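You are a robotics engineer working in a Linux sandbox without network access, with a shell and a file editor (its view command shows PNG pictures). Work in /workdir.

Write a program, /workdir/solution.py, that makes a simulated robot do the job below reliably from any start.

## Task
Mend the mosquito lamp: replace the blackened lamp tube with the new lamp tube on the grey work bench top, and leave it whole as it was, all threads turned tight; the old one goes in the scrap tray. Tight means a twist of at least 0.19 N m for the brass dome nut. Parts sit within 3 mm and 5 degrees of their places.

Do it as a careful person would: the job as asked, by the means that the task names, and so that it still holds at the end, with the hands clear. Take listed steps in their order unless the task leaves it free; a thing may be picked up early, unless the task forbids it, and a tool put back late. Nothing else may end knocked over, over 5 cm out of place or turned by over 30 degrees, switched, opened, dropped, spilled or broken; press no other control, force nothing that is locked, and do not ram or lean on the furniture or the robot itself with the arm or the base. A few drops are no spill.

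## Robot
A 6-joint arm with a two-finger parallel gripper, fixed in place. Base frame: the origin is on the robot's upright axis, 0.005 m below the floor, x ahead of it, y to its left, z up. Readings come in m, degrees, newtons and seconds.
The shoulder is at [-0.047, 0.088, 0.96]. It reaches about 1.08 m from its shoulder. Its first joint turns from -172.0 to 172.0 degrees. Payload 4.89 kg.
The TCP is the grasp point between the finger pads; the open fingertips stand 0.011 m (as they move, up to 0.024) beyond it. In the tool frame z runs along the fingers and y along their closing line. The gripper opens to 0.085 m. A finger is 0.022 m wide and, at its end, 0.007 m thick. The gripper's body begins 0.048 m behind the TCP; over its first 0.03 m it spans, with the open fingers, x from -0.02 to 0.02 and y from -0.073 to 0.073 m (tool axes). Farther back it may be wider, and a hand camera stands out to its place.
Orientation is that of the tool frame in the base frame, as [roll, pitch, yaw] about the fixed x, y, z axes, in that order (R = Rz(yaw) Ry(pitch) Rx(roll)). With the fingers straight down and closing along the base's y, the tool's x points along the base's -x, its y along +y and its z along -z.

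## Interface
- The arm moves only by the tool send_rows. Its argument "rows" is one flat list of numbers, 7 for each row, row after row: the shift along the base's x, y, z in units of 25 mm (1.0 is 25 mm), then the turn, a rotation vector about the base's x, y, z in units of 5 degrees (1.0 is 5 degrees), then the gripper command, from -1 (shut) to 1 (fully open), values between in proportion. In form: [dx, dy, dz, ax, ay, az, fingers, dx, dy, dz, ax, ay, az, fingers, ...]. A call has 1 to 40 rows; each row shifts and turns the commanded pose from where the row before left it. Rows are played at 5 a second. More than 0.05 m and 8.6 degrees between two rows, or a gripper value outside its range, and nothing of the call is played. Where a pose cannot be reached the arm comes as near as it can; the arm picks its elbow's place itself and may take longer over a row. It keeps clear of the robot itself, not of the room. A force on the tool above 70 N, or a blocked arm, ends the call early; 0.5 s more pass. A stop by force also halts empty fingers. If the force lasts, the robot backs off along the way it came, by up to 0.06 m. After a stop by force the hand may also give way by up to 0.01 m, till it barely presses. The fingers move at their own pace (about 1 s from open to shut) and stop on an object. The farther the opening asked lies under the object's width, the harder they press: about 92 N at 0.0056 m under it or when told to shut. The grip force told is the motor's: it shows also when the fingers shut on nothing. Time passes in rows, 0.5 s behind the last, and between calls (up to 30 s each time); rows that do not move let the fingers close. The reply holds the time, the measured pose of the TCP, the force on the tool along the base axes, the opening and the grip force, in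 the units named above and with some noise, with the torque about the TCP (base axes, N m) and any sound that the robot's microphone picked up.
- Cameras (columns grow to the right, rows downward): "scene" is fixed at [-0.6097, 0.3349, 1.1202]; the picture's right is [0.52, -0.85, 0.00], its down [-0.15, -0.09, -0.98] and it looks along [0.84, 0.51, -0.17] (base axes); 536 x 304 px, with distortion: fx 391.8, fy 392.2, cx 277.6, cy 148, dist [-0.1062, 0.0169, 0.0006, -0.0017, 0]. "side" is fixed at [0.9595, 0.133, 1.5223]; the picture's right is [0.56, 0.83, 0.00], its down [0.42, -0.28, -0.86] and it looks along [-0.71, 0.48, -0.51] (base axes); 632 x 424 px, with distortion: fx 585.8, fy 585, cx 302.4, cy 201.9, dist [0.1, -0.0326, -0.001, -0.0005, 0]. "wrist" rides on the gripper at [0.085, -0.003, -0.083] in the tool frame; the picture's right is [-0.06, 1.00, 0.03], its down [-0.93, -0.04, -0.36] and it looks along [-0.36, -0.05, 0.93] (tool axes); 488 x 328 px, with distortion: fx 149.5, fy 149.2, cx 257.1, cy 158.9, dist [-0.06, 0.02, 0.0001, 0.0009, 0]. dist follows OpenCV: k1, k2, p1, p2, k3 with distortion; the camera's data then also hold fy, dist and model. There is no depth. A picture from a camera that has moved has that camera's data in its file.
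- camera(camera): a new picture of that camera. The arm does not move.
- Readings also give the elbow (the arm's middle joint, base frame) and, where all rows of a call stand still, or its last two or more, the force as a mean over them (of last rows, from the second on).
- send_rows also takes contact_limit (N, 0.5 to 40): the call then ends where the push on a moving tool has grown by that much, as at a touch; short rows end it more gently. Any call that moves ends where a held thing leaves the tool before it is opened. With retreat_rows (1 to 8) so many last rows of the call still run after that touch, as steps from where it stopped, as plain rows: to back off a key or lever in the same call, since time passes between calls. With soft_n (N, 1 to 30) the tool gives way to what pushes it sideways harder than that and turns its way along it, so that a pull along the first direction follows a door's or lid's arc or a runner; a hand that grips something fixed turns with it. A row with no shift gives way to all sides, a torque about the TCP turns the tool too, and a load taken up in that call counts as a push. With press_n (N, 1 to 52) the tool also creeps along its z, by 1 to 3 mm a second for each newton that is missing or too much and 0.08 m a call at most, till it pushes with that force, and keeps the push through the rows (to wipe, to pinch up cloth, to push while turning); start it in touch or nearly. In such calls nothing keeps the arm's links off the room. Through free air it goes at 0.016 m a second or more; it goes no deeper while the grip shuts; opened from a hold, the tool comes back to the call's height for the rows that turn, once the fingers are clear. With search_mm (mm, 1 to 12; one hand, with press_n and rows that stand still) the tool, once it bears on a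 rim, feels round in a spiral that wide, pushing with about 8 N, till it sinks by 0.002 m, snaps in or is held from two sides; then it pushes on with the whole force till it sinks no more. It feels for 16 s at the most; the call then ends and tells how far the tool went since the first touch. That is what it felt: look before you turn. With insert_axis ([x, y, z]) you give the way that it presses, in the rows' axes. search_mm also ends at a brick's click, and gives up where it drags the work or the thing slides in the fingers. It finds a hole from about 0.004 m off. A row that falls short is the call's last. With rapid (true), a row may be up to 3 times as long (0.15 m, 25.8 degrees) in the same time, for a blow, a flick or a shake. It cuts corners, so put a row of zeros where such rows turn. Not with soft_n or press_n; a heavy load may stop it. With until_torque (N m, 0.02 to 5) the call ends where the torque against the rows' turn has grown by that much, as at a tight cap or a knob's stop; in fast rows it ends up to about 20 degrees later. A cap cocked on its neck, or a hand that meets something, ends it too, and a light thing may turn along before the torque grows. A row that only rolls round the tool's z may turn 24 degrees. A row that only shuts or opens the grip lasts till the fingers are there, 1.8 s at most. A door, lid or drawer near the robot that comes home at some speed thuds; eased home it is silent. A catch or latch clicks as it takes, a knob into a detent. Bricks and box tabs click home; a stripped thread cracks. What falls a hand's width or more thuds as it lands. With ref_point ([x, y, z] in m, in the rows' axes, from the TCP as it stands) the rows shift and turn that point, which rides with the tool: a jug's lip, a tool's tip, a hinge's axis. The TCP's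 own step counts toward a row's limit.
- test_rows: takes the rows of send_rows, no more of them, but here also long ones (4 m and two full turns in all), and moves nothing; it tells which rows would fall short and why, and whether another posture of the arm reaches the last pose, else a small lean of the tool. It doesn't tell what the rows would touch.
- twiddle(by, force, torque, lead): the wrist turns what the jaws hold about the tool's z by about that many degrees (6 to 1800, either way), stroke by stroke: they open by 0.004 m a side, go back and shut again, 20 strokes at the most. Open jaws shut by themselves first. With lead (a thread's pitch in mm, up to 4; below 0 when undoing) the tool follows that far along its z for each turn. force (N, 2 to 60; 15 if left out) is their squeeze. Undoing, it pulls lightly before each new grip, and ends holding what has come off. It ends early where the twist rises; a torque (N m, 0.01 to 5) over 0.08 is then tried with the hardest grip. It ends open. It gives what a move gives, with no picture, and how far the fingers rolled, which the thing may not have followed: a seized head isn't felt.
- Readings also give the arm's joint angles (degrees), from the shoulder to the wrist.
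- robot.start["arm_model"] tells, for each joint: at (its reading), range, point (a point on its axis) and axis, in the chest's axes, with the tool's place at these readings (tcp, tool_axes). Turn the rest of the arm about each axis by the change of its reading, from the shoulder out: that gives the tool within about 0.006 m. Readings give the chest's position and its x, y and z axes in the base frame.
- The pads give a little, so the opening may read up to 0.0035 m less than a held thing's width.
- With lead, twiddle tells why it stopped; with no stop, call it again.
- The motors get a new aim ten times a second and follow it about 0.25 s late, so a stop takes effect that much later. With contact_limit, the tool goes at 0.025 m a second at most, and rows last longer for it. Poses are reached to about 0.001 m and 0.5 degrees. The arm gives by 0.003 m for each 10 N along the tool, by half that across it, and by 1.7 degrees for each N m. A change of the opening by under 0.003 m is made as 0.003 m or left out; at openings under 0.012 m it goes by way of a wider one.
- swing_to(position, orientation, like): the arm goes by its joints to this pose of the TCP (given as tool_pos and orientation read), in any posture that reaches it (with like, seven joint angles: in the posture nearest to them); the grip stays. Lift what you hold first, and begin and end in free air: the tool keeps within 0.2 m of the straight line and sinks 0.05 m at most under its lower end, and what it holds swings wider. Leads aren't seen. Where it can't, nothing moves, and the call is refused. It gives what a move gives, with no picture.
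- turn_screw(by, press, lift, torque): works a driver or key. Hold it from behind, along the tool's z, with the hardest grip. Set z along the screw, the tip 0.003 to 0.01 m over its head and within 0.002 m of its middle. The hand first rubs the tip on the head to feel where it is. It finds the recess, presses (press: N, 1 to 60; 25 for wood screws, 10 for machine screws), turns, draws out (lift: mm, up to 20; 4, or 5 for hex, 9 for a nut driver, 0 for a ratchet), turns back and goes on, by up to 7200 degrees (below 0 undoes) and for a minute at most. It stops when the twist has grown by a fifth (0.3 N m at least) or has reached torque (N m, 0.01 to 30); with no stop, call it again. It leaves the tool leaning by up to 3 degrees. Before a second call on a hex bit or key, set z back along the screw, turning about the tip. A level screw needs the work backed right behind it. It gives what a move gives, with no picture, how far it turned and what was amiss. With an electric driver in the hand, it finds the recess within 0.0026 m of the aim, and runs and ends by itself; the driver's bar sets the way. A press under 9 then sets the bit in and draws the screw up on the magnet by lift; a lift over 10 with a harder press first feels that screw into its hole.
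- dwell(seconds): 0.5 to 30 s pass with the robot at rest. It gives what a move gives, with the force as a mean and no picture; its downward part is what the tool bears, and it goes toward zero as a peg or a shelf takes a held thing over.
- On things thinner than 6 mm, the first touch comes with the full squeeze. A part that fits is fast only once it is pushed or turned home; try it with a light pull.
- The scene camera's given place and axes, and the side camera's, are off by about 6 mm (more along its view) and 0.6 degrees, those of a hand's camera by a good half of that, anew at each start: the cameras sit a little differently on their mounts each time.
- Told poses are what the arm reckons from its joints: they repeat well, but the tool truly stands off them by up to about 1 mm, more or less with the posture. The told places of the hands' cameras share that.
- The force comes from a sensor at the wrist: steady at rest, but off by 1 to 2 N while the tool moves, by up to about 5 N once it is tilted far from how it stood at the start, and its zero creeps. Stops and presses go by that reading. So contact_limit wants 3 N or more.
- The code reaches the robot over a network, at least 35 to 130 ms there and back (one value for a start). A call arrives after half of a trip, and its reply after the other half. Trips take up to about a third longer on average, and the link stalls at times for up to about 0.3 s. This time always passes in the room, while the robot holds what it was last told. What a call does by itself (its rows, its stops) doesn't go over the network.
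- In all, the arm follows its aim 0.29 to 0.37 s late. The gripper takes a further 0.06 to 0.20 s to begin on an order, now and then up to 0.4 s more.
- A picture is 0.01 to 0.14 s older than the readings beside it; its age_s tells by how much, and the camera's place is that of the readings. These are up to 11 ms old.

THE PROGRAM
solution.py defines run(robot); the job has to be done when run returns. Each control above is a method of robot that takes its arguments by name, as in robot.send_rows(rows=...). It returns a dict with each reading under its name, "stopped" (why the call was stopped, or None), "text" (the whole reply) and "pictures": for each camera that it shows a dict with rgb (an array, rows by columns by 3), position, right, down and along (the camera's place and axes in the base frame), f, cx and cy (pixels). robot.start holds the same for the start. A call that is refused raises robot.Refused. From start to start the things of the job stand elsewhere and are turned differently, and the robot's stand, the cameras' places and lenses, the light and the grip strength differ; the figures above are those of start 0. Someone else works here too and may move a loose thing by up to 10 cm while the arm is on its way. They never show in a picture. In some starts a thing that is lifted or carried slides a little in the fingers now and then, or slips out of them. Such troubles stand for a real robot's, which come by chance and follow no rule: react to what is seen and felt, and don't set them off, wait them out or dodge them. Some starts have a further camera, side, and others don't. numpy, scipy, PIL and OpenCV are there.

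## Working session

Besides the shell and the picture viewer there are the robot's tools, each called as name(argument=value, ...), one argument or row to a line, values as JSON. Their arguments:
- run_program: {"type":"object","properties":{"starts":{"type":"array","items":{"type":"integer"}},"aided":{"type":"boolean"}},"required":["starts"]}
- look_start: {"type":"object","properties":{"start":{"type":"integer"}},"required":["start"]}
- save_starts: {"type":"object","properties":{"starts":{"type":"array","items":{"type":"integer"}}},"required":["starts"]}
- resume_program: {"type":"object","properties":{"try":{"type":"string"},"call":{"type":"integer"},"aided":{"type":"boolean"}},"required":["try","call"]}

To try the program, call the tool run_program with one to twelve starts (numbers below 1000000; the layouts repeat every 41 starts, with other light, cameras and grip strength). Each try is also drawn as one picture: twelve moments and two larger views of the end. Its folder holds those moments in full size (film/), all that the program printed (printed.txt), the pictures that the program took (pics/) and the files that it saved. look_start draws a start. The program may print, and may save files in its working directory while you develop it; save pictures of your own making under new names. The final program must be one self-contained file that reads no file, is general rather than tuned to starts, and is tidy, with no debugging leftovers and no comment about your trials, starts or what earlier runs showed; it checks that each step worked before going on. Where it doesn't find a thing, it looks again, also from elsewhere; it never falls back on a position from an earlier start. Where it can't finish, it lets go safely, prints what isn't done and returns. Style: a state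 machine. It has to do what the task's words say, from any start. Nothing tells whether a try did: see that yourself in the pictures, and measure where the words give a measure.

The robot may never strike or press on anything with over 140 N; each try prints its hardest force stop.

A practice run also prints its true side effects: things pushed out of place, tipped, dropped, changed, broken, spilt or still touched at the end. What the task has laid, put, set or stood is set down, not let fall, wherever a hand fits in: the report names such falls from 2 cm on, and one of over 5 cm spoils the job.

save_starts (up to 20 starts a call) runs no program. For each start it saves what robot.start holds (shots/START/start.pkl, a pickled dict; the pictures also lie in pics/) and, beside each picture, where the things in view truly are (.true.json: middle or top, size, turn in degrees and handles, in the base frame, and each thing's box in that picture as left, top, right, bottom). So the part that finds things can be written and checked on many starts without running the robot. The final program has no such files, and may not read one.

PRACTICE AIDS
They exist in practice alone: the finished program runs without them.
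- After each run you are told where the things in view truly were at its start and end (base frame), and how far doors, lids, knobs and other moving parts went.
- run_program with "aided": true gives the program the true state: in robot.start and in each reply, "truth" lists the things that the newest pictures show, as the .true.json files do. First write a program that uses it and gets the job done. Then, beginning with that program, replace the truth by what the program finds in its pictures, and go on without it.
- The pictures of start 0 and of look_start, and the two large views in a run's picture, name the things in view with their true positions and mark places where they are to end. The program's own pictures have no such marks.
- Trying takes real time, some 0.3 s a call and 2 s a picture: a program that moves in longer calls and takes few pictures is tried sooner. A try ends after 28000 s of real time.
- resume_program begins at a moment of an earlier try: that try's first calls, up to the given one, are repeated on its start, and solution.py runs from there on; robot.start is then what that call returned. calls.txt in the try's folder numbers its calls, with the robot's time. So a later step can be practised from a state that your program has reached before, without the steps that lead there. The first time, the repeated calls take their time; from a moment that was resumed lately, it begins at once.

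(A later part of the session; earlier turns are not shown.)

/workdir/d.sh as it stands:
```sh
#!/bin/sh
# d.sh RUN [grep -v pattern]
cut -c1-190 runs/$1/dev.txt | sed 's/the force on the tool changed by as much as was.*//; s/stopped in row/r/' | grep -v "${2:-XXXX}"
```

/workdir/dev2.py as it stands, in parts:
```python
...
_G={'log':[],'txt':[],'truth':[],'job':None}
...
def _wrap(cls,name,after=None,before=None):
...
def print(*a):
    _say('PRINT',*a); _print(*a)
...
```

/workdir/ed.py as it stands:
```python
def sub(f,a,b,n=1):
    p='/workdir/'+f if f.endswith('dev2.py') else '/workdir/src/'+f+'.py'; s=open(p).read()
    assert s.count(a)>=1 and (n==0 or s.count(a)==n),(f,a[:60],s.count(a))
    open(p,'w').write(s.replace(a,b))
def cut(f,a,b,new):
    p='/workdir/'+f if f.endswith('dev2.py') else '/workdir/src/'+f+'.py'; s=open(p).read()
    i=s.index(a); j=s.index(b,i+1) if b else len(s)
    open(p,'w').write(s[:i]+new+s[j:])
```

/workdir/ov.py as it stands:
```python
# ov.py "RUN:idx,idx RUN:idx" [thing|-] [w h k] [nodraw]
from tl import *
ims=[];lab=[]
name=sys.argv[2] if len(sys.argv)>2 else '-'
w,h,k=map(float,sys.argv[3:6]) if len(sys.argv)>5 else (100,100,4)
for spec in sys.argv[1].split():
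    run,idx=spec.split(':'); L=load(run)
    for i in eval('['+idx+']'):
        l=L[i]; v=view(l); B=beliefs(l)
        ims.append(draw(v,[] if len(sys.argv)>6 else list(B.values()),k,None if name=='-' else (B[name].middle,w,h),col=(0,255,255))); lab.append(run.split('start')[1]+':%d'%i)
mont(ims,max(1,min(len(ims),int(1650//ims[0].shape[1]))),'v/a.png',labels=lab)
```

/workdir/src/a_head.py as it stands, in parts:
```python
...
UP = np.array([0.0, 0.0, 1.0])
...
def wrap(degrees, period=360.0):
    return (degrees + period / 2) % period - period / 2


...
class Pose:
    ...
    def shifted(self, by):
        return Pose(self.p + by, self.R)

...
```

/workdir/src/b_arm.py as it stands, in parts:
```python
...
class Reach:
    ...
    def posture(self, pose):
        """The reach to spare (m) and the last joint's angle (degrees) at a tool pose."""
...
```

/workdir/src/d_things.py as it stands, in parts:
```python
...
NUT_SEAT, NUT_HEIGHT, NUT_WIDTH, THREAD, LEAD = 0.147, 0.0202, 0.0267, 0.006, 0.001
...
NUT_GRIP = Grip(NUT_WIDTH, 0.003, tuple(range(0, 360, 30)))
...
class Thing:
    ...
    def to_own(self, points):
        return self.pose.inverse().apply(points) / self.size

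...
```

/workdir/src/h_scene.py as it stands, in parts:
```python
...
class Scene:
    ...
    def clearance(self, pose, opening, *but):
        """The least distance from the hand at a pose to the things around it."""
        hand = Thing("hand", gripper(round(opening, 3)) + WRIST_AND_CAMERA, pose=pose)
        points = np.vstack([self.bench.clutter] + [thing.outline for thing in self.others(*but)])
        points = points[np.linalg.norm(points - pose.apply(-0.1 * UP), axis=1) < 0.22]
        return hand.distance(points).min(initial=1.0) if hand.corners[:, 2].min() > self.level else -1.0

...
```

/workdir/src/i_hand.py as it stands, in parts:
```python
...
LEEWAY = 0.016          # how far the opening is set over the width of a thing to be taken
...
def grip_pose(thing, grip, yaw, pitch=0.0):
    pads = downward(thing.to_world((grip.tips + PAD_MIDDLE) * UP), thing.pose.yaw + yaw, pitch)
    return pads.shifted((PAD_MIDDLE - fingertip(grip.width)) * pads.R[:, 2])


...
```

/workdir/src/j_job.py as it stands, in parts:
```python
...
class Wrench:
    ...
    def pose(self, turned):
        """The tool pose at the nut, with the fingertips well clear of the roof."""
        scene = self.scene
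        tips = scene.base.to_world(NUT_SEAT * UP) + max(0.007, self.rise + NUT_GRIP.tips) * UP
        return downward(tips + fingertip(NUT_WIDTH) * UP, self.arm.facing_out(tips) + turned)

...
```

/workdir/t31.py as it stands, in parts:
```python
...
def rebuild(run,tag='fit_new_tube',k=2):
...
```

run_program(
  starts=[270,96,233,145,190,251,173,213,166,263,232,252],
  aided=true,
)

```text
start 270: the program ran to its end; ended at 664 s after 301 calls; force stops 0; side effects: none; picture: runs/040_start270/film.png
truly, at the start (base frame, m): mosquito lamp base middle [0.37, 0.48, 0.826], turned -43.0 degrees; lamp tube middle [0.457, 0.385, 0.795], turned -115.0 degrees; lamp tube middle [0.354, 0.495, 0.814], turned -43.0 degrees; lamp cage middle [0.37, 0.48, 0.821], turned -43.0 degrees; lamp roof middle [0.37, 0.48, 0.88], turned -43.0 degrees; brass dome nut middle [0.37, 0.48, 0.903], turned 137.0 degrees; blackened lamp tube middle [0.386, 0.465, 0.814], turned -43.0 degrees; scrap tray top [0.593, 0.428, 0.752], turned 54.0 degrees; tennis ball middle [0.275, 0.604, 0.786], turned -32.0 degrees; thumb nut middle [0.173, 0.697, 0.76], turned -41.0 degrees; brown lost property dish middle [0.275, 0.604, 0.761], turned -32.0 degrees; yellow pump head middle [0.262, 0.726, 0.76], turned 0.0 degrees
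truly, at the end (base frame, m): mosquito lamp base middle [0.37, 0.481, 0.826], turned -43.0 degrees; lamp tube middle [0.386, 0.465, 0.814], turned -44.0 degrees; lamp tube middle [0.354, 0.495, 0.814], turned -43.0 degrees; lamp cage middle [0.371, 0.481, 0.821], turned -43.0 degrees; lamp roof middle [0.371, 0.48, 0.88], turned -42.0 degrees; brass dome nut middle [0.362, 0.687, 0.759], turned 119.0 degrees; blackened lamp tube middle [0.596, 0.43, 0.759], turned -125.0 degrees; scrap tray top [0.592, 0.426, 0.752], turned 55.0 degrees; pink pump middle [0.353, 0.833, 0.812], turned -42.0 degrees; tennis ball middle [0.275, 0.604, 0.786], turned -32.0 degrees; yellow pump head middle [0.262, 0.726, 0.76], turned 0.0 degrees; yellow pump middle [0.313, 0.869, 0.812], turned -42.0 degrees; brown lost property dish middle [0.275, 0.604, 0.761], turned -32.0 degrees; teal pump head middle [0.221, 0.778, 0.76], turned -39.0 degrees; teal pump middle [0.273, 0.906, 0.812], turned -42.0 degrees; thumb nut middle [0.173, 0.697, 0.76], turned -41.0 degrees
         ~~~~~~~~~~~~~~~~~~~~~^^^^^^^
  File "solution.py", line 841, in is_clutter
    return sample(self.cluttered, self._cells(sighting.middle)) > 0.2 and likeness(sighting, self.views) > 0.15
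                                                                          ~~~~~~~~^^^^^^^^^^^^^^^^^^^^^^
  File "solution.py", line 1740, in g
    if after: after(r,*a,**k)
              ~~~~~^^^^^^^^^^
  File "solution.py", line 1750, in <lambda>
    _wrap(None,'likeness',lambda r,*a:_G['cr'][-1].__setitem__(1,r))
                                      ~~~~~~~~^^^^
IndexError: list index out of range

start 96: the program ran to its end; ended at 1031 s after 473 calls; force stops 0; side effects: none; picture: runs/040_start96/film.png
truly, at the start (base frame, m): mosquito lamp base middle [0.219, 0.775, 0.82], turned -7.0 degrees; lamp tube middle [0.085, 0.817, 0.788], turned 58.0 degrees; lamp tube middle [0.196, 0.778, 0.808], turned -7.0 degrees; lamp cage middle [0.219, 0.775, 0.815], turned -7.0 degrees; lamp roof middle [0.219, 0.775, 0.877], turned -7.0 degrees; brass dome nut middle [0.219, 0.775, 0.901], turned -58.0 degrees; blackened lamp tube middle [0.242, 0.772, 0.808], turned -7.0 degrees; scrap tray top [0.224, 0.629, 0.743], turned 114.0 degrees; scrap tray middle [0.224, 0.629, 0.752], turned 114.0 degrees
truly, at the end (base frame, m): mosquito lamp base middle [0.218, 0.776, 0.82], turned -9.0 degrees; lamp tube middle [0.241, 0.773, 0.808], turned 173.0 degrees; lamp tube middle [0.196, 0.78, 0.808], turned -9.0 degrees; lamp cage middle [0.218, 0.777, 0.815], turned -8.0 degrees; lamp roof middle [0.218, 0.776, 0.877], turned -10.0 degrees; brass dome nut middle [0.218, 0.776, 0.899], turned 16.0 degrees; blackened lamp tube middle [0.224, 0.633, 0.75], turned -67.0 degrees; scrap tray top [0.224, 0.628, 0.743], turned 114.0 degrees; lamp leaflet middle [0.222, 1.045, 0.882], turned -19.0 degrees; scrap tray middle [0.224, 0.628, 0.752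], turned 114.0 degrees; tennis ball middle [-0.082, 0.656, 0.776], turned -58.0 degrees
The lamp is mended; its nut took a twist of 0.30 N m.

start 233: the program ran to its end; ended at 588 s after 255 calls; force stops 0; side effects: none; picture: runs/040_start233/film.png
truly, at the start (base frame, m): mosquito lamp base middle [0.246, 0.645, 0.83], turned -41.0 degrees; lamp tube middle [0.074, 0.804, 0.797], turned -51.0 degrees; lamp tube middle [0.229, 0.66, 0.817], turned -41.0 degrees; lamp cage middle [0.246, 0.645, 0.824], turned -41.0 degrees; lamp roof middle [0.246, 0.645, 0.886], turned -41.0 degrees; brass dome nut middle [0.246, 0.645, 0.91], turned 42.0 degrees; blackened lamp tube middle [0.264, 0.63, 0.817], turned -41.0 degrees; scrap tray top [0.273, 0.804, 0.752], turned 119.0 degrees
truly, at the end (base frame, m): mosquito lamp base middle [0.246, 0.645, 0.83], turned -41.0 degrees; lamp tube middle [0.264, 0.63, 0.817], turned -41.0 degrees; lamp tube middle [0.229, 0.661, 0.817], turned -41.0 degrees; lamp cage middle [0.247, 0.645, 0.824], turned -41.0 degrees; lamp roof middle [0.094, 0.677, 0.76], turned -89.0 degrees; brass dome nut middle [0.15, 0.837, 0.759], turned 87.0 degrees; blackened lamp tube middle [0.276, 0.799, 0.76], turned 119.0 degrees; scrap tray top [0.273, 0.804, 0.752], turned 119.0 degrees; scrap tray middle [0.273, 0.804, 0.762], turned 119.0 degrees; tennis ball middle [-0.141, 0.779, 0.785], turned -60.0 degrees; brown lost property dish middle [-0.141, 0.779, 0.761], turned -60.0 degrees; yellow pump head middle [-0.225, 0.829, 0.759], turned -35.0 degrees; pink pump middle [-0.173, 0.957, 0.809], turned -14.0 degrees; lamp leaflet middle [0.19, 1.087, 0.885], turned -22.0 degrees; yellow pump middle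 [-0.223, 0.97, 0.809], turned -14.0 degrees
         ~~~~~~~~~~~~~~~~~~~~~^^^^^^^
  File "solution.py", line 841, in is_clutter
    return sample(self.cluttered, self._cells(sighting.middle)) > 0.2 and likeness(sighting, self.views) > 0.15
                                                                          ~~~~~~~~^^^^^^^^^^^^^^^^^^^^^^
  File "solution.py", line 1740, in g
    if after: after(r,*a,**k)
              ~~~~~^^^^^^^^^^
  File "solution.py", line 1750, in <lambda>
    _wrap(None,'likeness',lambda r,*a:_G['cr'][-1].__setitem__(1,r))
                                      ~~~~~~~~^^^^
IndexError: list index out of range

start 145: the program ran to its end; ended at 1013 s after 484 calls; force stops 0; side effects: none; picture: runs/040_start145/film.png
truly, at the start (base frame, m): mosquito lamp base middle [0.033, 0.798, 0.824], turned -18.0 degrees; lamp tube middle [-0.033, 0.953, 0.794], turned 155.0 degrees; lamp tube middle [0.013, 0.805, 0.813], turned -18.0 degrees; lamp cage middle [0.033, 0.798, 0.819], turned -18.0 degrees; lamp roof middle [0.033, 0.798, 0.877], turned -18.0 degrees; brass dome nut middle [0.033, 0.798, 0.898], turned -18.0 degrees; blackened lamp tube middle [0.054, 0.792, 0.813], turned -18.0 degrees; scrap tray top [0.257, 0.874, 0.752], turned -12.0 degrees
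truly, at the end (base frame, m): mosquito lamp base middle [0.034, 0.798, 0.824], turned -17.0 degrees; lamp tube middle [0.055, 0.792, 0.813], turned -18.0 degrees; lamp tube middle [0.014, 0.805, 0.813], turned -17.0 degrees; lamp cage middle [0.035, 0.799, 0.819], turned -17.0 degrees; lamp roof middle [0.035, 0.798, 0.877], turned -17.0 degrees; brass dome nut middle [0.034, 0.798, 0.898], turned -52.0 degrees; blackened lamp tube middle [0.255, 0.874, 0.766], turned -101.0 degrees; scrap tray top [0.264, 0.872, 0.752], turned -13.0 degrees; tennis ball middle [-0.227, 0.855, 0.785], turned -21.0 degrees; scrap tray middle [0.264, 0.872, 0.763], turned -13.0 degrees; brown lost property dish middle [-0.227, 0.855, 0.761], turned -21.0 degrees; lamp leaflet middle [0.041, 1.145, 0.873], turned 6.0 degrees
The lamp is mended; its nut took a twist of 0.30 N m.

start 190: the program ran to its end; ended at 711 s after 311 calls; force stops 0; side effects: none; picture: runs/040_start190/film.png
truly, at the start (base frame, m): mosquito lamp base middle [0.59, 0.719, 0.821], turned -58.0 degrees; lamp tube middle [0.567, 0.871, 0.789], turned 46.0 degrees; lamp tube middle [0.578, 0.739, 0.809], turned -58.0 degrees; lamp cage middle [0.59, 0.719, 0.816], turned -58.0 degrees; lamp roof middle [0.59, 0.719, 0.878], turned -58.0 degrees; brass dome nut middle [0.59, 0.719, 0.901], turned -102.0 degrees; blackened lamp tube middle [0.602, 0.699, 0.809], turned -58.0 degrees; scrap tray top [0.732, 0.59, 0.744], turned -38.0 degrees
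truly, at the end (base frame, m): mosquito lamp base middle [0.59, 0.719, 0.821], turned -58.0 degrees; lamp tube middle [0.602, 0.7, 0.809], turned 122.0 degrees; lamp tube middle [0.578, 0.739, 0.809], turned -58.0 degrees; lamp cage middle [0.59, 0.718, 0.816], turned -58.0 degrees; lamp roof middle [0.59, 0.718, 0.878], turned -58.0 degrees; brass dome nut middle [0.494, 0.67, 0.75], turned -132.0 degrees; blackened lamp tube middle [0.73, 0.591, 0.751], turned -39.0 degrees; scrap tray top [0.732, 0.589, 0.744], turned -38.0 degrees; tennis ball middle [0.312, 0.792, 0.777], turned 11.0 degrees; brown lost property dish middle [0.312, 0.792, 0.753], turned 11.0 degrees; scrap tray middle [0.732, 0.589, 0.754], turned -38.0 degrees; yellow pump head middle [0.321, 0.924, 0.75], turned -52.0 degrees; pink pump middle [0.355, 1.001, 0.8], turned -39.0 degrees; thumb nut middle [0.193, 0.824, 0.75], turned -21.0 degrees; lamp leaflet middle [0.705, 0.992, 0.872], turned -26.0 degrees; teal pump head middle [0.23, 0.925, 0.75], turned -55.0 degrees
         ~~~~~~~~~~~~~~~~~~~~~^^^^^^^
  File "solution.py", line 841, in is_clutter
    return sample(self.cluttered, self._cells(sighting.middle)) > 0.2 and likeness(sighting, self.views) > 0.15
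                                                                          ~~~~~~~~^^^^^^^^^^^^^^^^^^^^^^
  File "solution.py", line 1740, in g
    if after: after(r,*a,**k)
              ~~~~~^^^^^^^^^^
  File "solution.py", line 1750, in <lambda>
    _wrap(None,'likeness',lambda r,*a:_G['cr'][-1].__setitem__(1,r))
                                      ~~~~~~~~^^^^
IndexError: list index out of range

start 251: the program ran to its end; ended at 699 s after 317 calls; force stops 0; side effects: none; picture: runs/040_start251/film.png
truly, at the start (base frame, m): mosquito lamp base middle [0.415, 0.675, 0.819], turned -19.0 degrees; lamp tube middle [0.323, 0.791, 0.787], turned -130.0 degrees; lamp tube middle [0.394, 0.682, 0.806], turned -19.0 degrees; lamp cage middle [0.415, 0.675, 0.813], turned -19.0 degrees; lamp roof middle [0.415, 0.675, 0.874], turned -19.0 degrees; brass dome nut middle [0.415, 0.675, 0.896], turned -19.0 degrees; blackened lamp tube middle [0.436, 0.667, 0.806], turned -19.0 degrees; scrap tray top [0.581, 0.564, 0.743], turned -51.0 degrees; tennis ball middle [0.166, 0.769, 0.776], turned -14.0 degrees; brown lost property dish middle [0.166, 0.769, 0.751], turned -14.0 degrees; thumb nut middle [0.048, 0.813, 0.749], turned -31.0 degrees; yellow pump head middle [0.178, 0.863, 0.749], turned -60.0 degrees; teal pump head middle [0.08, 0.88, 0.749], turned -1.0 degrees
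truly, at the end (base frame, m): mosquito lamp base middle [0.415, 0.675, 0.819], turned -19.0 degrees; lamp tube middle [0.436, 0.667, 0.806], turned -19.0 degrees; lamp tube middle [0.394, 0.682, 0.806], turned -19.0 degrees; lamp cage middle [0.415, 0.675, 0.813], turned -19.0 degrees; lamp roof middle [0.415, 0.675, 0.874], turned -19.0 degrees; brass dome nut middle [0.374, 0.579, 0.749], turned 168.0 degrees; blackened lamp tube middle [0.585, 0.558, 0.75], turned 129.0 degrees; scrap tray top [0.581, 0.564, 0.743], turned -51.0 degrees; scrap tray middle [0.581, 0.564, 0.754], turned -51.0 degrees; tennis ball middle [0.166, 0.769, 0.776], turned -14.0 degrees; brown lost property dish middle [0.166, 0.769, 0.751], turned -14.0 degrees; lamp leaflet middle [0.542, 0.896, 0.867], turned -51.0 degrees; yellow pump head middle [0.178, 0.863, 0.749], turned -60.0 degrees; thumb nut middle [0.048, 0.813, 0.749], turned -31.0 degrees
         ~~~~~~~~~~~~~~~~~~~~~^^^^^^^
  File "solution.py", line 841, in is_clutter
    return sample(self.cluttered, self._cells(sighting.middle)) > 0.2 and likeness(sighting, self.views) > 0.15
                                                                          ~~~~~~~~^^^^^^^^^^^^^^^^^^^^^^
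  File "solution.py", line 1740, in g
    if after: after(r,*a,**k)
              ~~~~~^^^^^^^^^^
  File "solution.py", line 1750, in <lambda>
    _wrap(None,'likeness',lambda r,*a:_G['cr'][-1].__setitem__(1,r))
                                      ~~~~~~~~^^^^
IndexError: list index out of range

start 173: the program ran to its end; ended at 863 s after 369 calls; force stops 0; side effects: none; picture: runs/040_start173/film.png
truly, at the start (base frame, m): mosquito lamp base middle [0.107, 0.641, 0.813], turned -16.0 degrees; lamp tube middle [-0.061, 0.845, 0.783], turned -162.0 degrees; lamp tube middle [0.087, 0.647, 0.802], turned -16.0 degrees; lamp cage middle [0.107, 0.641, 0.808], turned -16.0 degrees; lamp roof middle [0.107, 0.641, 0.866], turned -16.0 degrees; brass dome nut middle [0.107, 0.641, 0.887], turned -16.0 degrees; blackened lamp tube middle [0.128, 0.635, 0.802], turned -16.0 degrees; scrap tray top [0.103, 0.775, 0.741], turned -9.0 degrees; scrap tray middle [0.103, 0.775, 0.75], turned -9.0 degrees
truly, at the end (base frame, m): mosquito lamp base middle [0.107, 0.641, 0.813], turned -16.0 degrees; lamp tube middle [0.128, 0.635, 0.802], turned -16.0 degrees; lamp tube middle [0.087, 0.647, 0.802], turned -16.0 degrees; lamp cage middle [0.107, 0.641, 0.808], turned -15.0 degrees; lamp roof middle [0.107, 0.641, 0.872], turned -2.0 degrees; brass dome nut middle [0.207, 0.647, 0.747], turned 84.0 degrees; blackened lamp tube middle [0.11, 0.774, 0.747], turned 171.0 degrees; scrap tray top [0.1, 0.777, 0.741], turned -9.0 degrees; scrap tray middle [0.1, 0.777, 0.75], turned -9.0 degrees; lamp leaflet middle [0.111, 1.018, 0.872], turned 4.0 degrees
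fit_nut: the dome nut is not where it was
fit_nut: the hand met something on its way
fit_nut: the hand met something on its way
fit_nut: the hand met something on its way
fit_nut: the hand met something on its way
fit_nut: the hand met something on its way
Not done: the dome nut is not on the lamp; the dome nut is not tightened

start 213: the program ran to its end; ended at 527 s after 233 calls; force stops 0; side effects: none; picture: runs/040_start213/film.png
truly, at the start (base frame, m): mosquito lamp base middle [0.368, 0.547, 0.816], turned -74.0 degrees; lamp tube middle [0.265, 0.691, 0.784], turned -174.0 degrees; lamp tube middle [0.362, 0.569, 0.803], turned -74.0 degrees; lamp cage middle [0.368, 0.547, 0.81], turned -74.0 degrees; lamp roof middle [0.368, 0.547, 0.871], turned -74.0 degrees; brass dome nut middle [0.368, 0.547, 0.893], turned -74.0 degrees; blackened lamp tube middle [0.374, 0.526, 0.803], turned -74.0 degrees; scrap tray top [0.485, 0.436, 0.74], turned -113.0 degrees
truly, at the end (base frame, m): mosquito lamp base middle [0.369, 0.547, 0.816], turned -74.0 degrees; lamp tube middle [0.374, 0.525, 0.803], turned -74.0 degrees; lamp tube middle [0.362, 0.569, 0.803], turned -74.0 degrees; lamp cage middle [0.105, 0.755, 0.791], turned -90.0 degrees; lamp roof middle [0.617, 0.499, 0.748], turned -60.0 degrees; brass dome nut middle [0.473, 0.579, 0.746], turned -48.0 degrees; blackened lamp tube middle [0.479, 0.435, 0.747], turned 75.0 degrees; scrap tray top [0.485, 0.436, 0.74], turned -113.0 degrees; thumb nut middle [0.035, 0.768, 0.746], turned -40.0 degrees; teal pump head middle [0.072, 0.844, 0.747], turned -75.0 degrees; yellow pump head middle [0.189, 0.795, 0.747], turned -18.0 degrees; pink pump middle [0.234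, 0.885, 0.797], turned -40.0 degrees; tennis ball middle [0.192, 0.639, 0.773], turned -62.0 degrees; yellow pump middle [0.194, 0.919, 0.797], turned -40.0 degrees; thumb nut middle [-0.004, 0.833, 0.746], turned -58.0 degrees; teal pump middle [0.154, 0.953, 0.797], turned -40.0 degrees
         ~~~~~~~~~~~~~~~~~~~~~^^^^^^^
  File "solution.py", line 841, in is_clutter
    return sample(self.cluttered, self._cells(sighting.middle)) > 0.2 and likeness(sighting, self.views) > 0.15
                                                                          ~~~~~~~~^^^^^^^^^^^^^^^^^^^^^^
  File "solution.py", line 1740, in g
    if after: after(r,*a,**k)
              ~~~~~^^^^^^^^^^
  File "solution.py", line 1750, in <lambda>
    _wrap(None,'likeness',lambda r,*a:_G['cr'][-1].__setitem__(1,r))
                                      ~~~~~~~~^^^^
IndexError: list index out of range

start 166: the program ran to its end; ended at 608 s after 278 calls; force stops 0; side effects: none; picture: runs/040_start166/film.png
truly, at the start (base frame, m): mosquito lamp base middle [0.129, 0.628, 0.819], turned -8.0 degrees; lamp tube middle [0.188, 0.722, 0.788], turned -169.0 degrees; lamp tube middle [0.107, 0.631, 0.807], turned -8.0 degrees; lamp cage middle [0.129, 0.628, 0.814], turned -8.0 degrees; lamp roof middle [0.129, 0.628, 0.874], turned -8.0 degrees; brass dome nut middle [0.129, 0.628, 0.896], turned -8.0 degrees; blackened lamp tube middle [0.151, 0.625, 0.807], turned -8.0 degrees; scrap tray top [0.28, 0.775, 0.744], turned -21.0 degrees
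truly, at the end (base frame, m): mosquito lamp base middle [0.129, 0.628, 0.819], turned -8.0 degrees; lamp tube middle [0.151, 0.626, 0.807], turned -8.0 degrees; lamp tube middle [0.107, 0.631, 0.807], turned -8.0 degrees; lamp cage middle [0.129, 0.629, 0.814], turned -8.0 degrees; lamp roof middle [0.113, 0.781, 0.752], turned -90.0 degrees; brass dome nut middle [0.009, 0.685, 0.751], turned 58.0 degrees; blackened lamp tube middle [0.285, 0.772, 0.751], turned 159.0 degrees; scrap tray top [0.28, 0.775, 0.744], turned -21.0 degrees; scrap tray middle [0.28, 0.775, 0.753], turned -21.0 degrees; lamp leaflet middle [0.057, 1.031, 0.878], turned -15.0 degrees; tennis ball middle [-0.218, 0.695, 0.777], turned -60.0 degrees; brown lost property dish middle [-0.218, 0.695, 0.753], turned -60.0 degrees; yellow pump head middle [-0.279, 0.794, 0.751], turned -47.0 degrees; pink pump middle [-0.268, 0.944, 0.8], turned -10.0 degrees
         ~~~~~~~~~~~~~~~~~~~~~^^^^^^^
  File "solution.py", line 841, in is_clutter
    return sample(self.cluttered, self._cells(sighting.middle)) > 0.2 and likeness(sighting, self.views) > 0.15
                                                                          ~~~~~~~~^^^^^^^^^^^^^^^^^^^^^^
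  File "solution.py", line 1740, in g
    if after: after(r,*a,**k)
              ~~~~~^^^^^^^^^^
  File "solution.py", line 1750, in <lambda>
    _wrap(None,'likeness',lambda r,*a:_G['cr'][-1].__setitem__(1,r))
                                      ~~~~~~~~^^^^
IndexError: list index out of range

start 263: the program ran to its end; ended at 703 s after 306 calls; force stops 0; side effects: none; picture: runs/040_start263/film.png
truly, at the start (base frame, m): mosquito lamp base middle [0.534, 0.579, 0.827], turned -38.0 degrees; lamp tube middle [0.511, 0.766, 0.795], turned 41.0 degrees; lamp tube middle [0.516, 0.593, 0.814], turned -38.0 degrees; lamp cage middle [0.534, 0.579, 0.821], turned -38.0 degrees; lamp roof middle [0.534, 0.579, 0.881], turned -38.0 degrees; brass dome nut middle [0.534, 0.579, 0.903], turned -38.0 degrees; blackened lamp tube middle [0.551, 0.566, 0.814], turned -38.0 degrees; scrap tray top [0.674, 0.653, 0.751], turned -128.0 degrees
truly, at the end (base frame, m): mosquito lamp base middle [0.534, 0.579, 0.827], turned -38.0 degrees; lamp tube middle [0.551, 0.565, 0.814], turned 142.0 degrees; lamp tube middle [0.516, 0.593, 0.814], turned -38.0 degrees; lamp cage middle [0.533, 0.579, 0.821], turned -38.0 degrees; lamp roof middle [0.533, 0.579, 0.881], turned -38.0 degrees; brass dome nut middle [0.573, 0.684, 0.758], turned -133.0 degrees; blackened lamp tube middle [0.671, 0.65, 0.758], turned -128.0 degrees; scrap tray top [0.674, 0.653, 0.751], turned -128.0 degrees; scrap tray middle [0.674, 0.653, 0.761], turned -128.0 degrees; lamp leaflet middle [0.686, 0.914, 0.875], turned -33.0 degrees; tennis ball middle [0.297, 0.736, 0.784], turned 0.0 degrees; brown lost property dish middle [0.297, 0.736, 0.76], turned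 0.0 degrees; yellow pump head middle [0.289, 0.894, 0.757], turned -8.0 degrees; pink pump middle [0.336, 1.006, 0.803], turned -37.0 degrees
         ~~~~~~~~~~~~~~~~~~~~~^^^^^^^
  File "solution.py", line 841, in is_clutter
    return sample(self.cluttered, self._cells(sighting.middle)) > 0.2 and likeness(sighting, self.views) > 0.15
                                                                          ~~~~~~~~^^^^^^^^^^^^^^^^^^^^^^
  File "solution.py", line 1740, in g
    if after: after(r,*a,**k)
              ~~~~~^^^^^^^^^^
  File "solution.py", line 1750, in <lambda>
    _wrap(None,'likeness',lambda r,*a:_G['cr'][-1].__setitem__(1,r))
                                      ~~~~~~~~^^^^
IndexError: list index out of range

start 232: the program ran to its end; ended at 1074 s after 504 calls; force stops 0; side effects: none; picture: runs/040_start232/film.png
truly, at the start (base frame, m): mosquito lamp base middle [0.218, 0.776, 0.816], turned -12.0 degrees; lamp tube middle [0.121, 0.925, 0.783], turned -98.0 degrees; lamp tube middle [0.195, 0.78, 0.803], turned -12.0 degrees; lamp cage middle [0.218, 0.776, 0.81], turned -12.0 degrees; lamp roof middle [0.218, 0.776, 0.872], turned -12.0 degrees; brass dome nut middle [0.218, 0.776, 0.895], turned 21.0 degrees; blackened lamp tube middle [0.24, 0.771, 0.803], turned -12.0 degrees; scrap tray top [0.398, 0.838, 0.739], turned -6.0 degrees
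truly, at the end (base frame, m): mosquito lamp base middle [0.218, 0.776, 0.816], turned -12.0 degrees; lamp tube middle [0.24, 0.771, 0.803], turned -12.0 degrees; lamp tube middle [0.195, 0.78, 0.803], turned -12.0 degrees; lamp cage middle [0.217, 0.775, 0.81], turned -12.0 degrees; lamp roof middle [0.218, 0.775, 0.872], turned -12.0 degrees; brass dome nut middle [0.218, 0.776, 0.894], turned 86.0 degrees; blackened lamp tube middle [0.392, 0.838, 0.746], turned 176.0 degrees; scrap tray top [0.398, 0.838, 0.739], turned -6.0 degrees; scrap tray middle [0.398, 0.838, 0.75], turned -6.0 degrees; tennis ball middle [-0.104, 0.799, 0.772], turned 27.0 degrees
The lamp is mended; its nut took a twist of 0.30 N m.

start 252: the program ran to its end; ended at 653 s after 295 calls; force stops 0; side effects: none; picture: runs/040_start252/film.png
truly, at the start (base frame, m): mosquito lamp base middle [0.315, 0.668, 0.824], turned -28.0 degrees; lamp tube middle [0.195, 0.904, 0.792], turned -124.0 degrees; lamp tube middle [0.295, 0.678, 0.811], turned -28.0 degrees; lamp cage middle [0.315, 0.668, 0.818], turned -28.0 degrees; lamp roof middle [0.315, 0.668, 0.879], turned -28.0 degrees; brass dome nut middle [0.315, 0.668, 0.903], turned -50.0 degrees; blackened lamp tube middle [0.335, 0.657, 0.811], turned -28.0 degrees; scrap tray top [0.352, 0.842, 0.748], turned -10.0 degrees
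truly, at the end (base frame, m): mosquito lamp base middle [0.315, 0.668, 0.824], turned -28.0 degrees; lamp tube middle [0.335, 0.657, 0.811], turned -28.0 degrees; lamp tube middle [0.295, 0.678, 0.811], turned -28.0 degrees; lamp cage middle [0.314, 0.668, 0.818], turned -28.0 degrees; lamp roof middle [0.178, 0.92, 0.755], turned -14.0 degrees; brass dome nut middle [0.202, 0.723, 0.754], turned -63.0 degrees; blackened lamp tube middle [0.347, 0.842, 0.755], turned -9.0 degrees; scrap tray top [0.353, 0.842, 0.748], turned -10.0 degrees; lamp leaflet middle [0.213, 1.091, 0.871], turned -9.0 degrees; scrap tray middle [0.353, 0.842, 0.758], turned -10.0 degrees; tennis ball middle [-0.14, 0.74, 0.78], turned -20.0 degrees; brown lost property dish middle [-0.14, 0.74, 0.756], turned -20.0 degrees; pink pump middle [-0.196, 0.953, 0.808], turned -5.0 degrees; yellow pump head middle [-0.227, 0.861, 0.755], turned 2.0 degrees; yellow pump middle [-0.252, 0.958, 0.808], turned -5.0 degrees
fit_roof: the roof is not where it was
         ~~~~~~~~~~~~~~~~~~~~~^^^^^^^
  File "solution.py", line 841, in is_clutter
    return sample(self.cluttered, self._cells(sighting.middle)) > 0.2 and likeness(sighting, self.views) > 0.15
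                                                                          ~~~~~~~~^^^^^^^^^^^^^^^^^^^^^^
  File "solution.py", line 1740, in g
    if after: after(r,*a,**k)
              ~~~~~^^^^^^^^^^
  File "solution.py", line 1750, in <lambda>
    _wrap(None,'likeness',lambda r,*a:_G['cr'][-1].__setitem__(1,r))
                                      ~~~~~~~~^^^^
IndexError: list index out of range
```

```bash
cd /workdir && python - <<'E'
from ed import *
sub('dev2.py',"_wrap(None,'likeness',lambda r,*a:_G['cr'][-1].__setitem__(1,r))","_wrap(None,'likeness',lambda r,th,*a:_G['cr'] and _G['cr'][-1][2] is th and _G['cr'][-1].__setitem__(1,r))")
E
./d.sh 040_start173 | sed -n '/STATE fit_roof/,$p' | head -70
```

```text
 582.5 #250 STATE fit_roof
 590.8 #254   recognise roof pic 51 2 0.64/0.78@0 0.35/0.59@208 0.31/0.59@16 0.30/0.70@18 ERR[-0.3 0.5 -1.2] yaw -0.3 tilt 0.0/0
 601.5 #257   confirm roof pic 52 0.71 0.71/0.99@0 0.38/0.72@18 d [0.6 0.1] 0.1 ERR[0.3 0.6 -1.2] yaw -0.2 tilt 0.0/0
 610.1 #261   close roof gap-w -0.1 25.2 [-0.45  0.92 -0.4 ] j6 -2
 621.2 #266   study roof pic 53 0.76 0.80 0.80 0.80 0.19 0.21 0.24 0.26 ERR[0.4 0.9 -1.4] yaw 0.7 tilt 0.2/0 
 621.2 #266   confirm lamp base pic 53 0.75 0.75/0.51@0 0.52/0.39@25 d [0.3 0.2] 0.1 ERR[1.0 0.6 -0.8] yaw -0.2 tilt 0.0/0
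 625.3 #269   study roof pic 54 0.77 0.81 0.81 0.81 0.20 0.18 0.31 0.31 ERR[0.3 1.0 -1.1] yaw -0.1 tilt 0.2/0 
 628.4 #272       stop r 21: 
 633.3 #272     touch True bottom 135.4 seat [0.1 0.5 16.3]
 635.6 #273     press [-0.48  0.45  3.39] [0.1 0.4 16.2]
 635.6 #274       stop r 8: it sank and bears again, or is held from two sides;  [-2.4, 2.2, 0.6] z 0.1523 
 641.8 #274     search [0.21 1.48 1.92] [-0.8 -0.2 -0.7]
 644.2 #275     press [-1.46  1.09  3.7 ] [-0.8 -0.5 -0.8]
 644.2 #276   study roof pic 55 0.74 0.79 0.79 0.79 0.23 0.10 0.11 0.13 ERR[0.7 0.6 -0.9] yaw -0.1 tilt 0.1/0 
 649.0 #280   confirm lamp base pic 56 0.81 0.81/0.97@0 0.39/0.89@30 d [0.3 -0.2] 0.0 ERR[1.0 0.2 -0.8] yaw -0.1 tilt 0.0/0
 649.0 #280   confirm roof pic 56 0.83 0.83/0.99@0 0.42/0.74@18 d [0.3 -0.5] -0.0 ERR[0.1 -0.0 -0.1] yaw -0.1 tilt 0.0/0
 649.0 #280 STATE fit_nut
 657.5 #284   recognise dome nut pic 58 2 0.64/0.60@0 0.44/0.67@3 0.29/0.00@193 ERR[0.3 -0.2 -1.8] yaw 0.0 tilt 0.0/0
 671.8 #287   confirm dome nut pic 59 0.12 0.21/0.00@0 0.16/0.00@6 FAILED ERR[12.3 58.8 -1.8] yaw 0.0 tilt 0.0/0
 671.8 #287 PRINT fit_nut: the dome nut is not where it was
 671.8 #287 STATE recover
 686.7 #294   recognise lamp base pic 61 2 0.73/0.97@0 0.35/0.88@29 0.34/0.89@29 0.23/0.85@28 ERR[1.0 0.3 -0.8] yaw -0.1 tilt 0.0/0
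 686.7 #294 STATE fit_nut
 694.8 #298   recognise dome nut pic 63 2 0.67/0.73@0 0.15/0.00@176 0.01/0.00@59 ERR[0.0 0.3 -1.8] yaw 0.0 tilt 0.0/0
 702.4 #302   recognise dome nut pic 65 2 0.61/0.80@0 0.30/0.01@176 0.11/0.46@134 0.09/0.49@154 ERR[-0.4 -0.0 -1.8] yaw 0.0 tilt 0.0/0
 707.2 #304       stop r 25: 
 712.8 #304 PRINT fit_nut: the hand met something on its way
 712.8 #304 STATE recover
 726.0 #311   recognise lamp base pic 67 2 0.45/0.98@0 0.33/0.87@24 0.28/0.92@27 0.27/0.90@27 ERR[0.6 1.1 -0.8] yaw 4.5 tilt 0.0/0
 726.0 #311 STATE fit_nut
 734.2 #315   recognise dome nut pic 69 2 0.59/0.75@0 0.57/0.75@0 0.35/0.00@177 0.24/0.58@151 ERR[0.2 -0.3 -1.8] yaw 0.0 tilt 0.0/0
 738.1 #317       stop r 23: 
 743.5 #317 PRINT fit_nut: the hand met something on its way
 743.5 #317 STATE recover
 756.2 #324   recognise lamp base pic 71 2 0.43/0.97@0 0.32/0.86@24 0.26/0.91@27 0.23/0.90@28 ERR[0.8 0.9 -0.8] yaw 0.4 tilt 0.0/0
 756.2 #324 STATE fit_nut
 764.6 #328   recognise dome nut pic 73 2 0.60/0.85@0 0.55/0.85@0 0.28/0.01@177 0.12/0.53@152 ERR[0.1 -0.1 -1.8] yaw 0.0 tilt 0.0/0
 776.8 #331   confirm dome nut pic 74 0.74 0.74/0.97@0 d [0.3 -0.1] 0.0 ERR[0.4 -0.2 -1.8] yaw 0.0 tilt 0.0/0
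 778.0 #333       stop r 8: 
 780.3 #333 PRINT fit_nut: the hand met something on its way
 780.3 #333 STATE recover
 794.5 #340   recognise lamp base pic 76 2 0.42/0.96@0 0.32/0.86@23 0.25/0.90@28 0.22/0.89@29 ERR[0.8 1.0 -0.8] yaw 0.4 tilt 0.0/0
 794.5 #340 STATE fit_nut
 802.9 #344   recognise dome nut pic 78 2 0.61/0.85@0 0.27/0.01@177 0.10/0.49@153 0.09/0.59@143 ERR[0.1 0.1 -1.8] yaw 0.0 tilt 0.0/0
 815.2 #347   confirm dome nut pic 79 0.75 0.75/0.96@0 d [0.4 -0.3] 0.0 ERR[0.4 -0.2 -1.8] yaw 0.0 tilt 0.0/0
 816.4 #349       stop r 8: 
 818.7 #349 PRINT fit_nut: the hand met something on its way
 818.7 #349 STATE recover
 833.1 #356   recognise lamp base pic 81 2 0.41/0.97@0 0.32/0.87@23 0.25/0.90@28 0.23/0.90@28 ERR[0.8 1.0 -0.8] yaw 0.4 tilt 0.0/0
 833.1 #356 STATE fit_nut
 841.5 #360   recognise dome nut pic 83 2 0.61/0.86@0 0.60/0.86@0 0.28/0.01@177 0.10/0.47@153 ERR[0.0 0.1 -1.8] yaw 0.0 tilt 0.0/0
 853.6 #363   confirm dome nut pic 84 0.75 0.76/0.93@0 d [0.0 -0.3] 0.0 ERR[0.0 -0.2 -1.8] yaw 0.0 tilt 0.0/0
 855.0 #365       stop r 8: 
 857.3 #365 PRINT fit_nut: the hand met something on its way
 857.3 #365 STATE give_up
 857.3 #365 PRINT Not done: the dome nut is not on the lamp; the dome nut is not tightened
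 862.2 #369 END [('p base', [0.107, 0.641, 0.813], -16.0, 0), ('p tube', [0.128, 0.635, 0.802], -16.0, 0), ('p tube', [0.087, 0.647, 0.802], -16.0, 0), ('p cage', [0.107, 0.641, 0.808], -15.
```

```bash
cd /workdir && python ov.py "040_start173:59,64,65,66,67,74" - 130 100 1.1 nodraw; cat > t43.py <<'E'
from t31 import *
L,S,H,i=rebuild('040_start173','fit_nut',8); t=S.nut; print(i,t.pose.p,S.base.to_own(t.pose.p), S.arm.reach.shoulder)
for yaw in NUT_GRIP.yaws:
    P=grip_pose(t,NUT_GRIP,yaw)
    print(yaw,'rel lamp %.0f'%wrap(P.yaw-S.base.pose.yaw),'clear %.0f'%(1e3*S.clearance(P,NUT_WIDTH+LEEWAY,t)),['%.0f'%(1e3*S.clearance(P.shifted(h*UP),NUT_WIDTH+LEEWAY,t)) for h in (0.03,0.06,0.09,0.12)],'roll %.0f'%S.arm.reach.posture(P)[1],
      [ '%d:%.0f'%(p,1e3*S.clearance(grip_pose(t,NUT_GRIP,yaw,p),NUT_WIDTH+LEEWAY,t)) for p in (-20,-10,10,20)])
E
python t43.py; grep -n "^30[2-5]\|^33[0-3]" runs/040_start173/calls.txt | cut -c1-300
```

```text
69 [0.207 0.647 0.735] [-0.099 -0.026  0.   ] [0.06 0.   0.96]
0 rel lamp 26 clear -29 ['-16', '3', '22', '25'] roll 51 ['-20:-34', '-10:-28', '10:-23', '20:-12']
30 rel lamp 56 clear -24 ['-5', '4', '9', '10'] roll 21 ['-20:-26', '-10:-19', '10:-20', '20:-9']
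60 rel lamp 86 clear -3 ['-15', '-13', '4', '10'] roll -9 ['-20:-4', '-10:-4', '10:-3', '20:-3']
90 rel lamp 116 clear -4 ['-12', '-10', '3', '8'] roll -39 ['-20:-2', '-10:-2', '10:-6', '20:-8']
120 rel lamp 146 clear -8 ['-4', '0', '8', '12'] roll -69 ['-20:-3', '-10:-1', '10:-19', '20:-19']
150 rel lamp 176 clear -2 ['2', '19', '24', '27'] roll -99 ['-20:-2', '-10:-2', '10:-17', '20:-36']
180 rel lamp -154 clear -1 ['3', '16', '22', '25'] roll -129 ['-20:-0', '-10:-1', '10:-20', '20:-34']
210 rel lamp -124 clear -8 ['-5', '4', '9', '10'] roll -159 ['-20:-2', '-10:-2', '10:-16', '20:-26']
240 rel lamp -94 clear -3 ['-15', '-13', '4', '10'] roll 171 ['-20:-3', '-10:-3', '10:-4', '20:-4']
270 rel lamp -64 clear -4 ['-12', '-10', '3', '8'] roll 141 ['-20:-8', '-10:-6', '10:-2', '20:-2']
300 rel lamp -34 clear -8 ['-4', '0', '8', '12'] roll 111 ['-20:-19', '-10:-19', '10:-9', '20:-9']
330 rel lamp -4 clear -28 ['-14', '3', '24', '27'] roll 81 ['-20:-36', '-10:-25', '10:-23', '20:-11']
302:302 702.6 s camera
303:303 707.2 s send_rows
304:304 712.8 s send_rows
305:305 714.0 s send_rows
330:330 776.8 s send_rows
331:331 776.9 s camera
332:332 778.0 s send_rows
333:333 780.3 s send_rows
```

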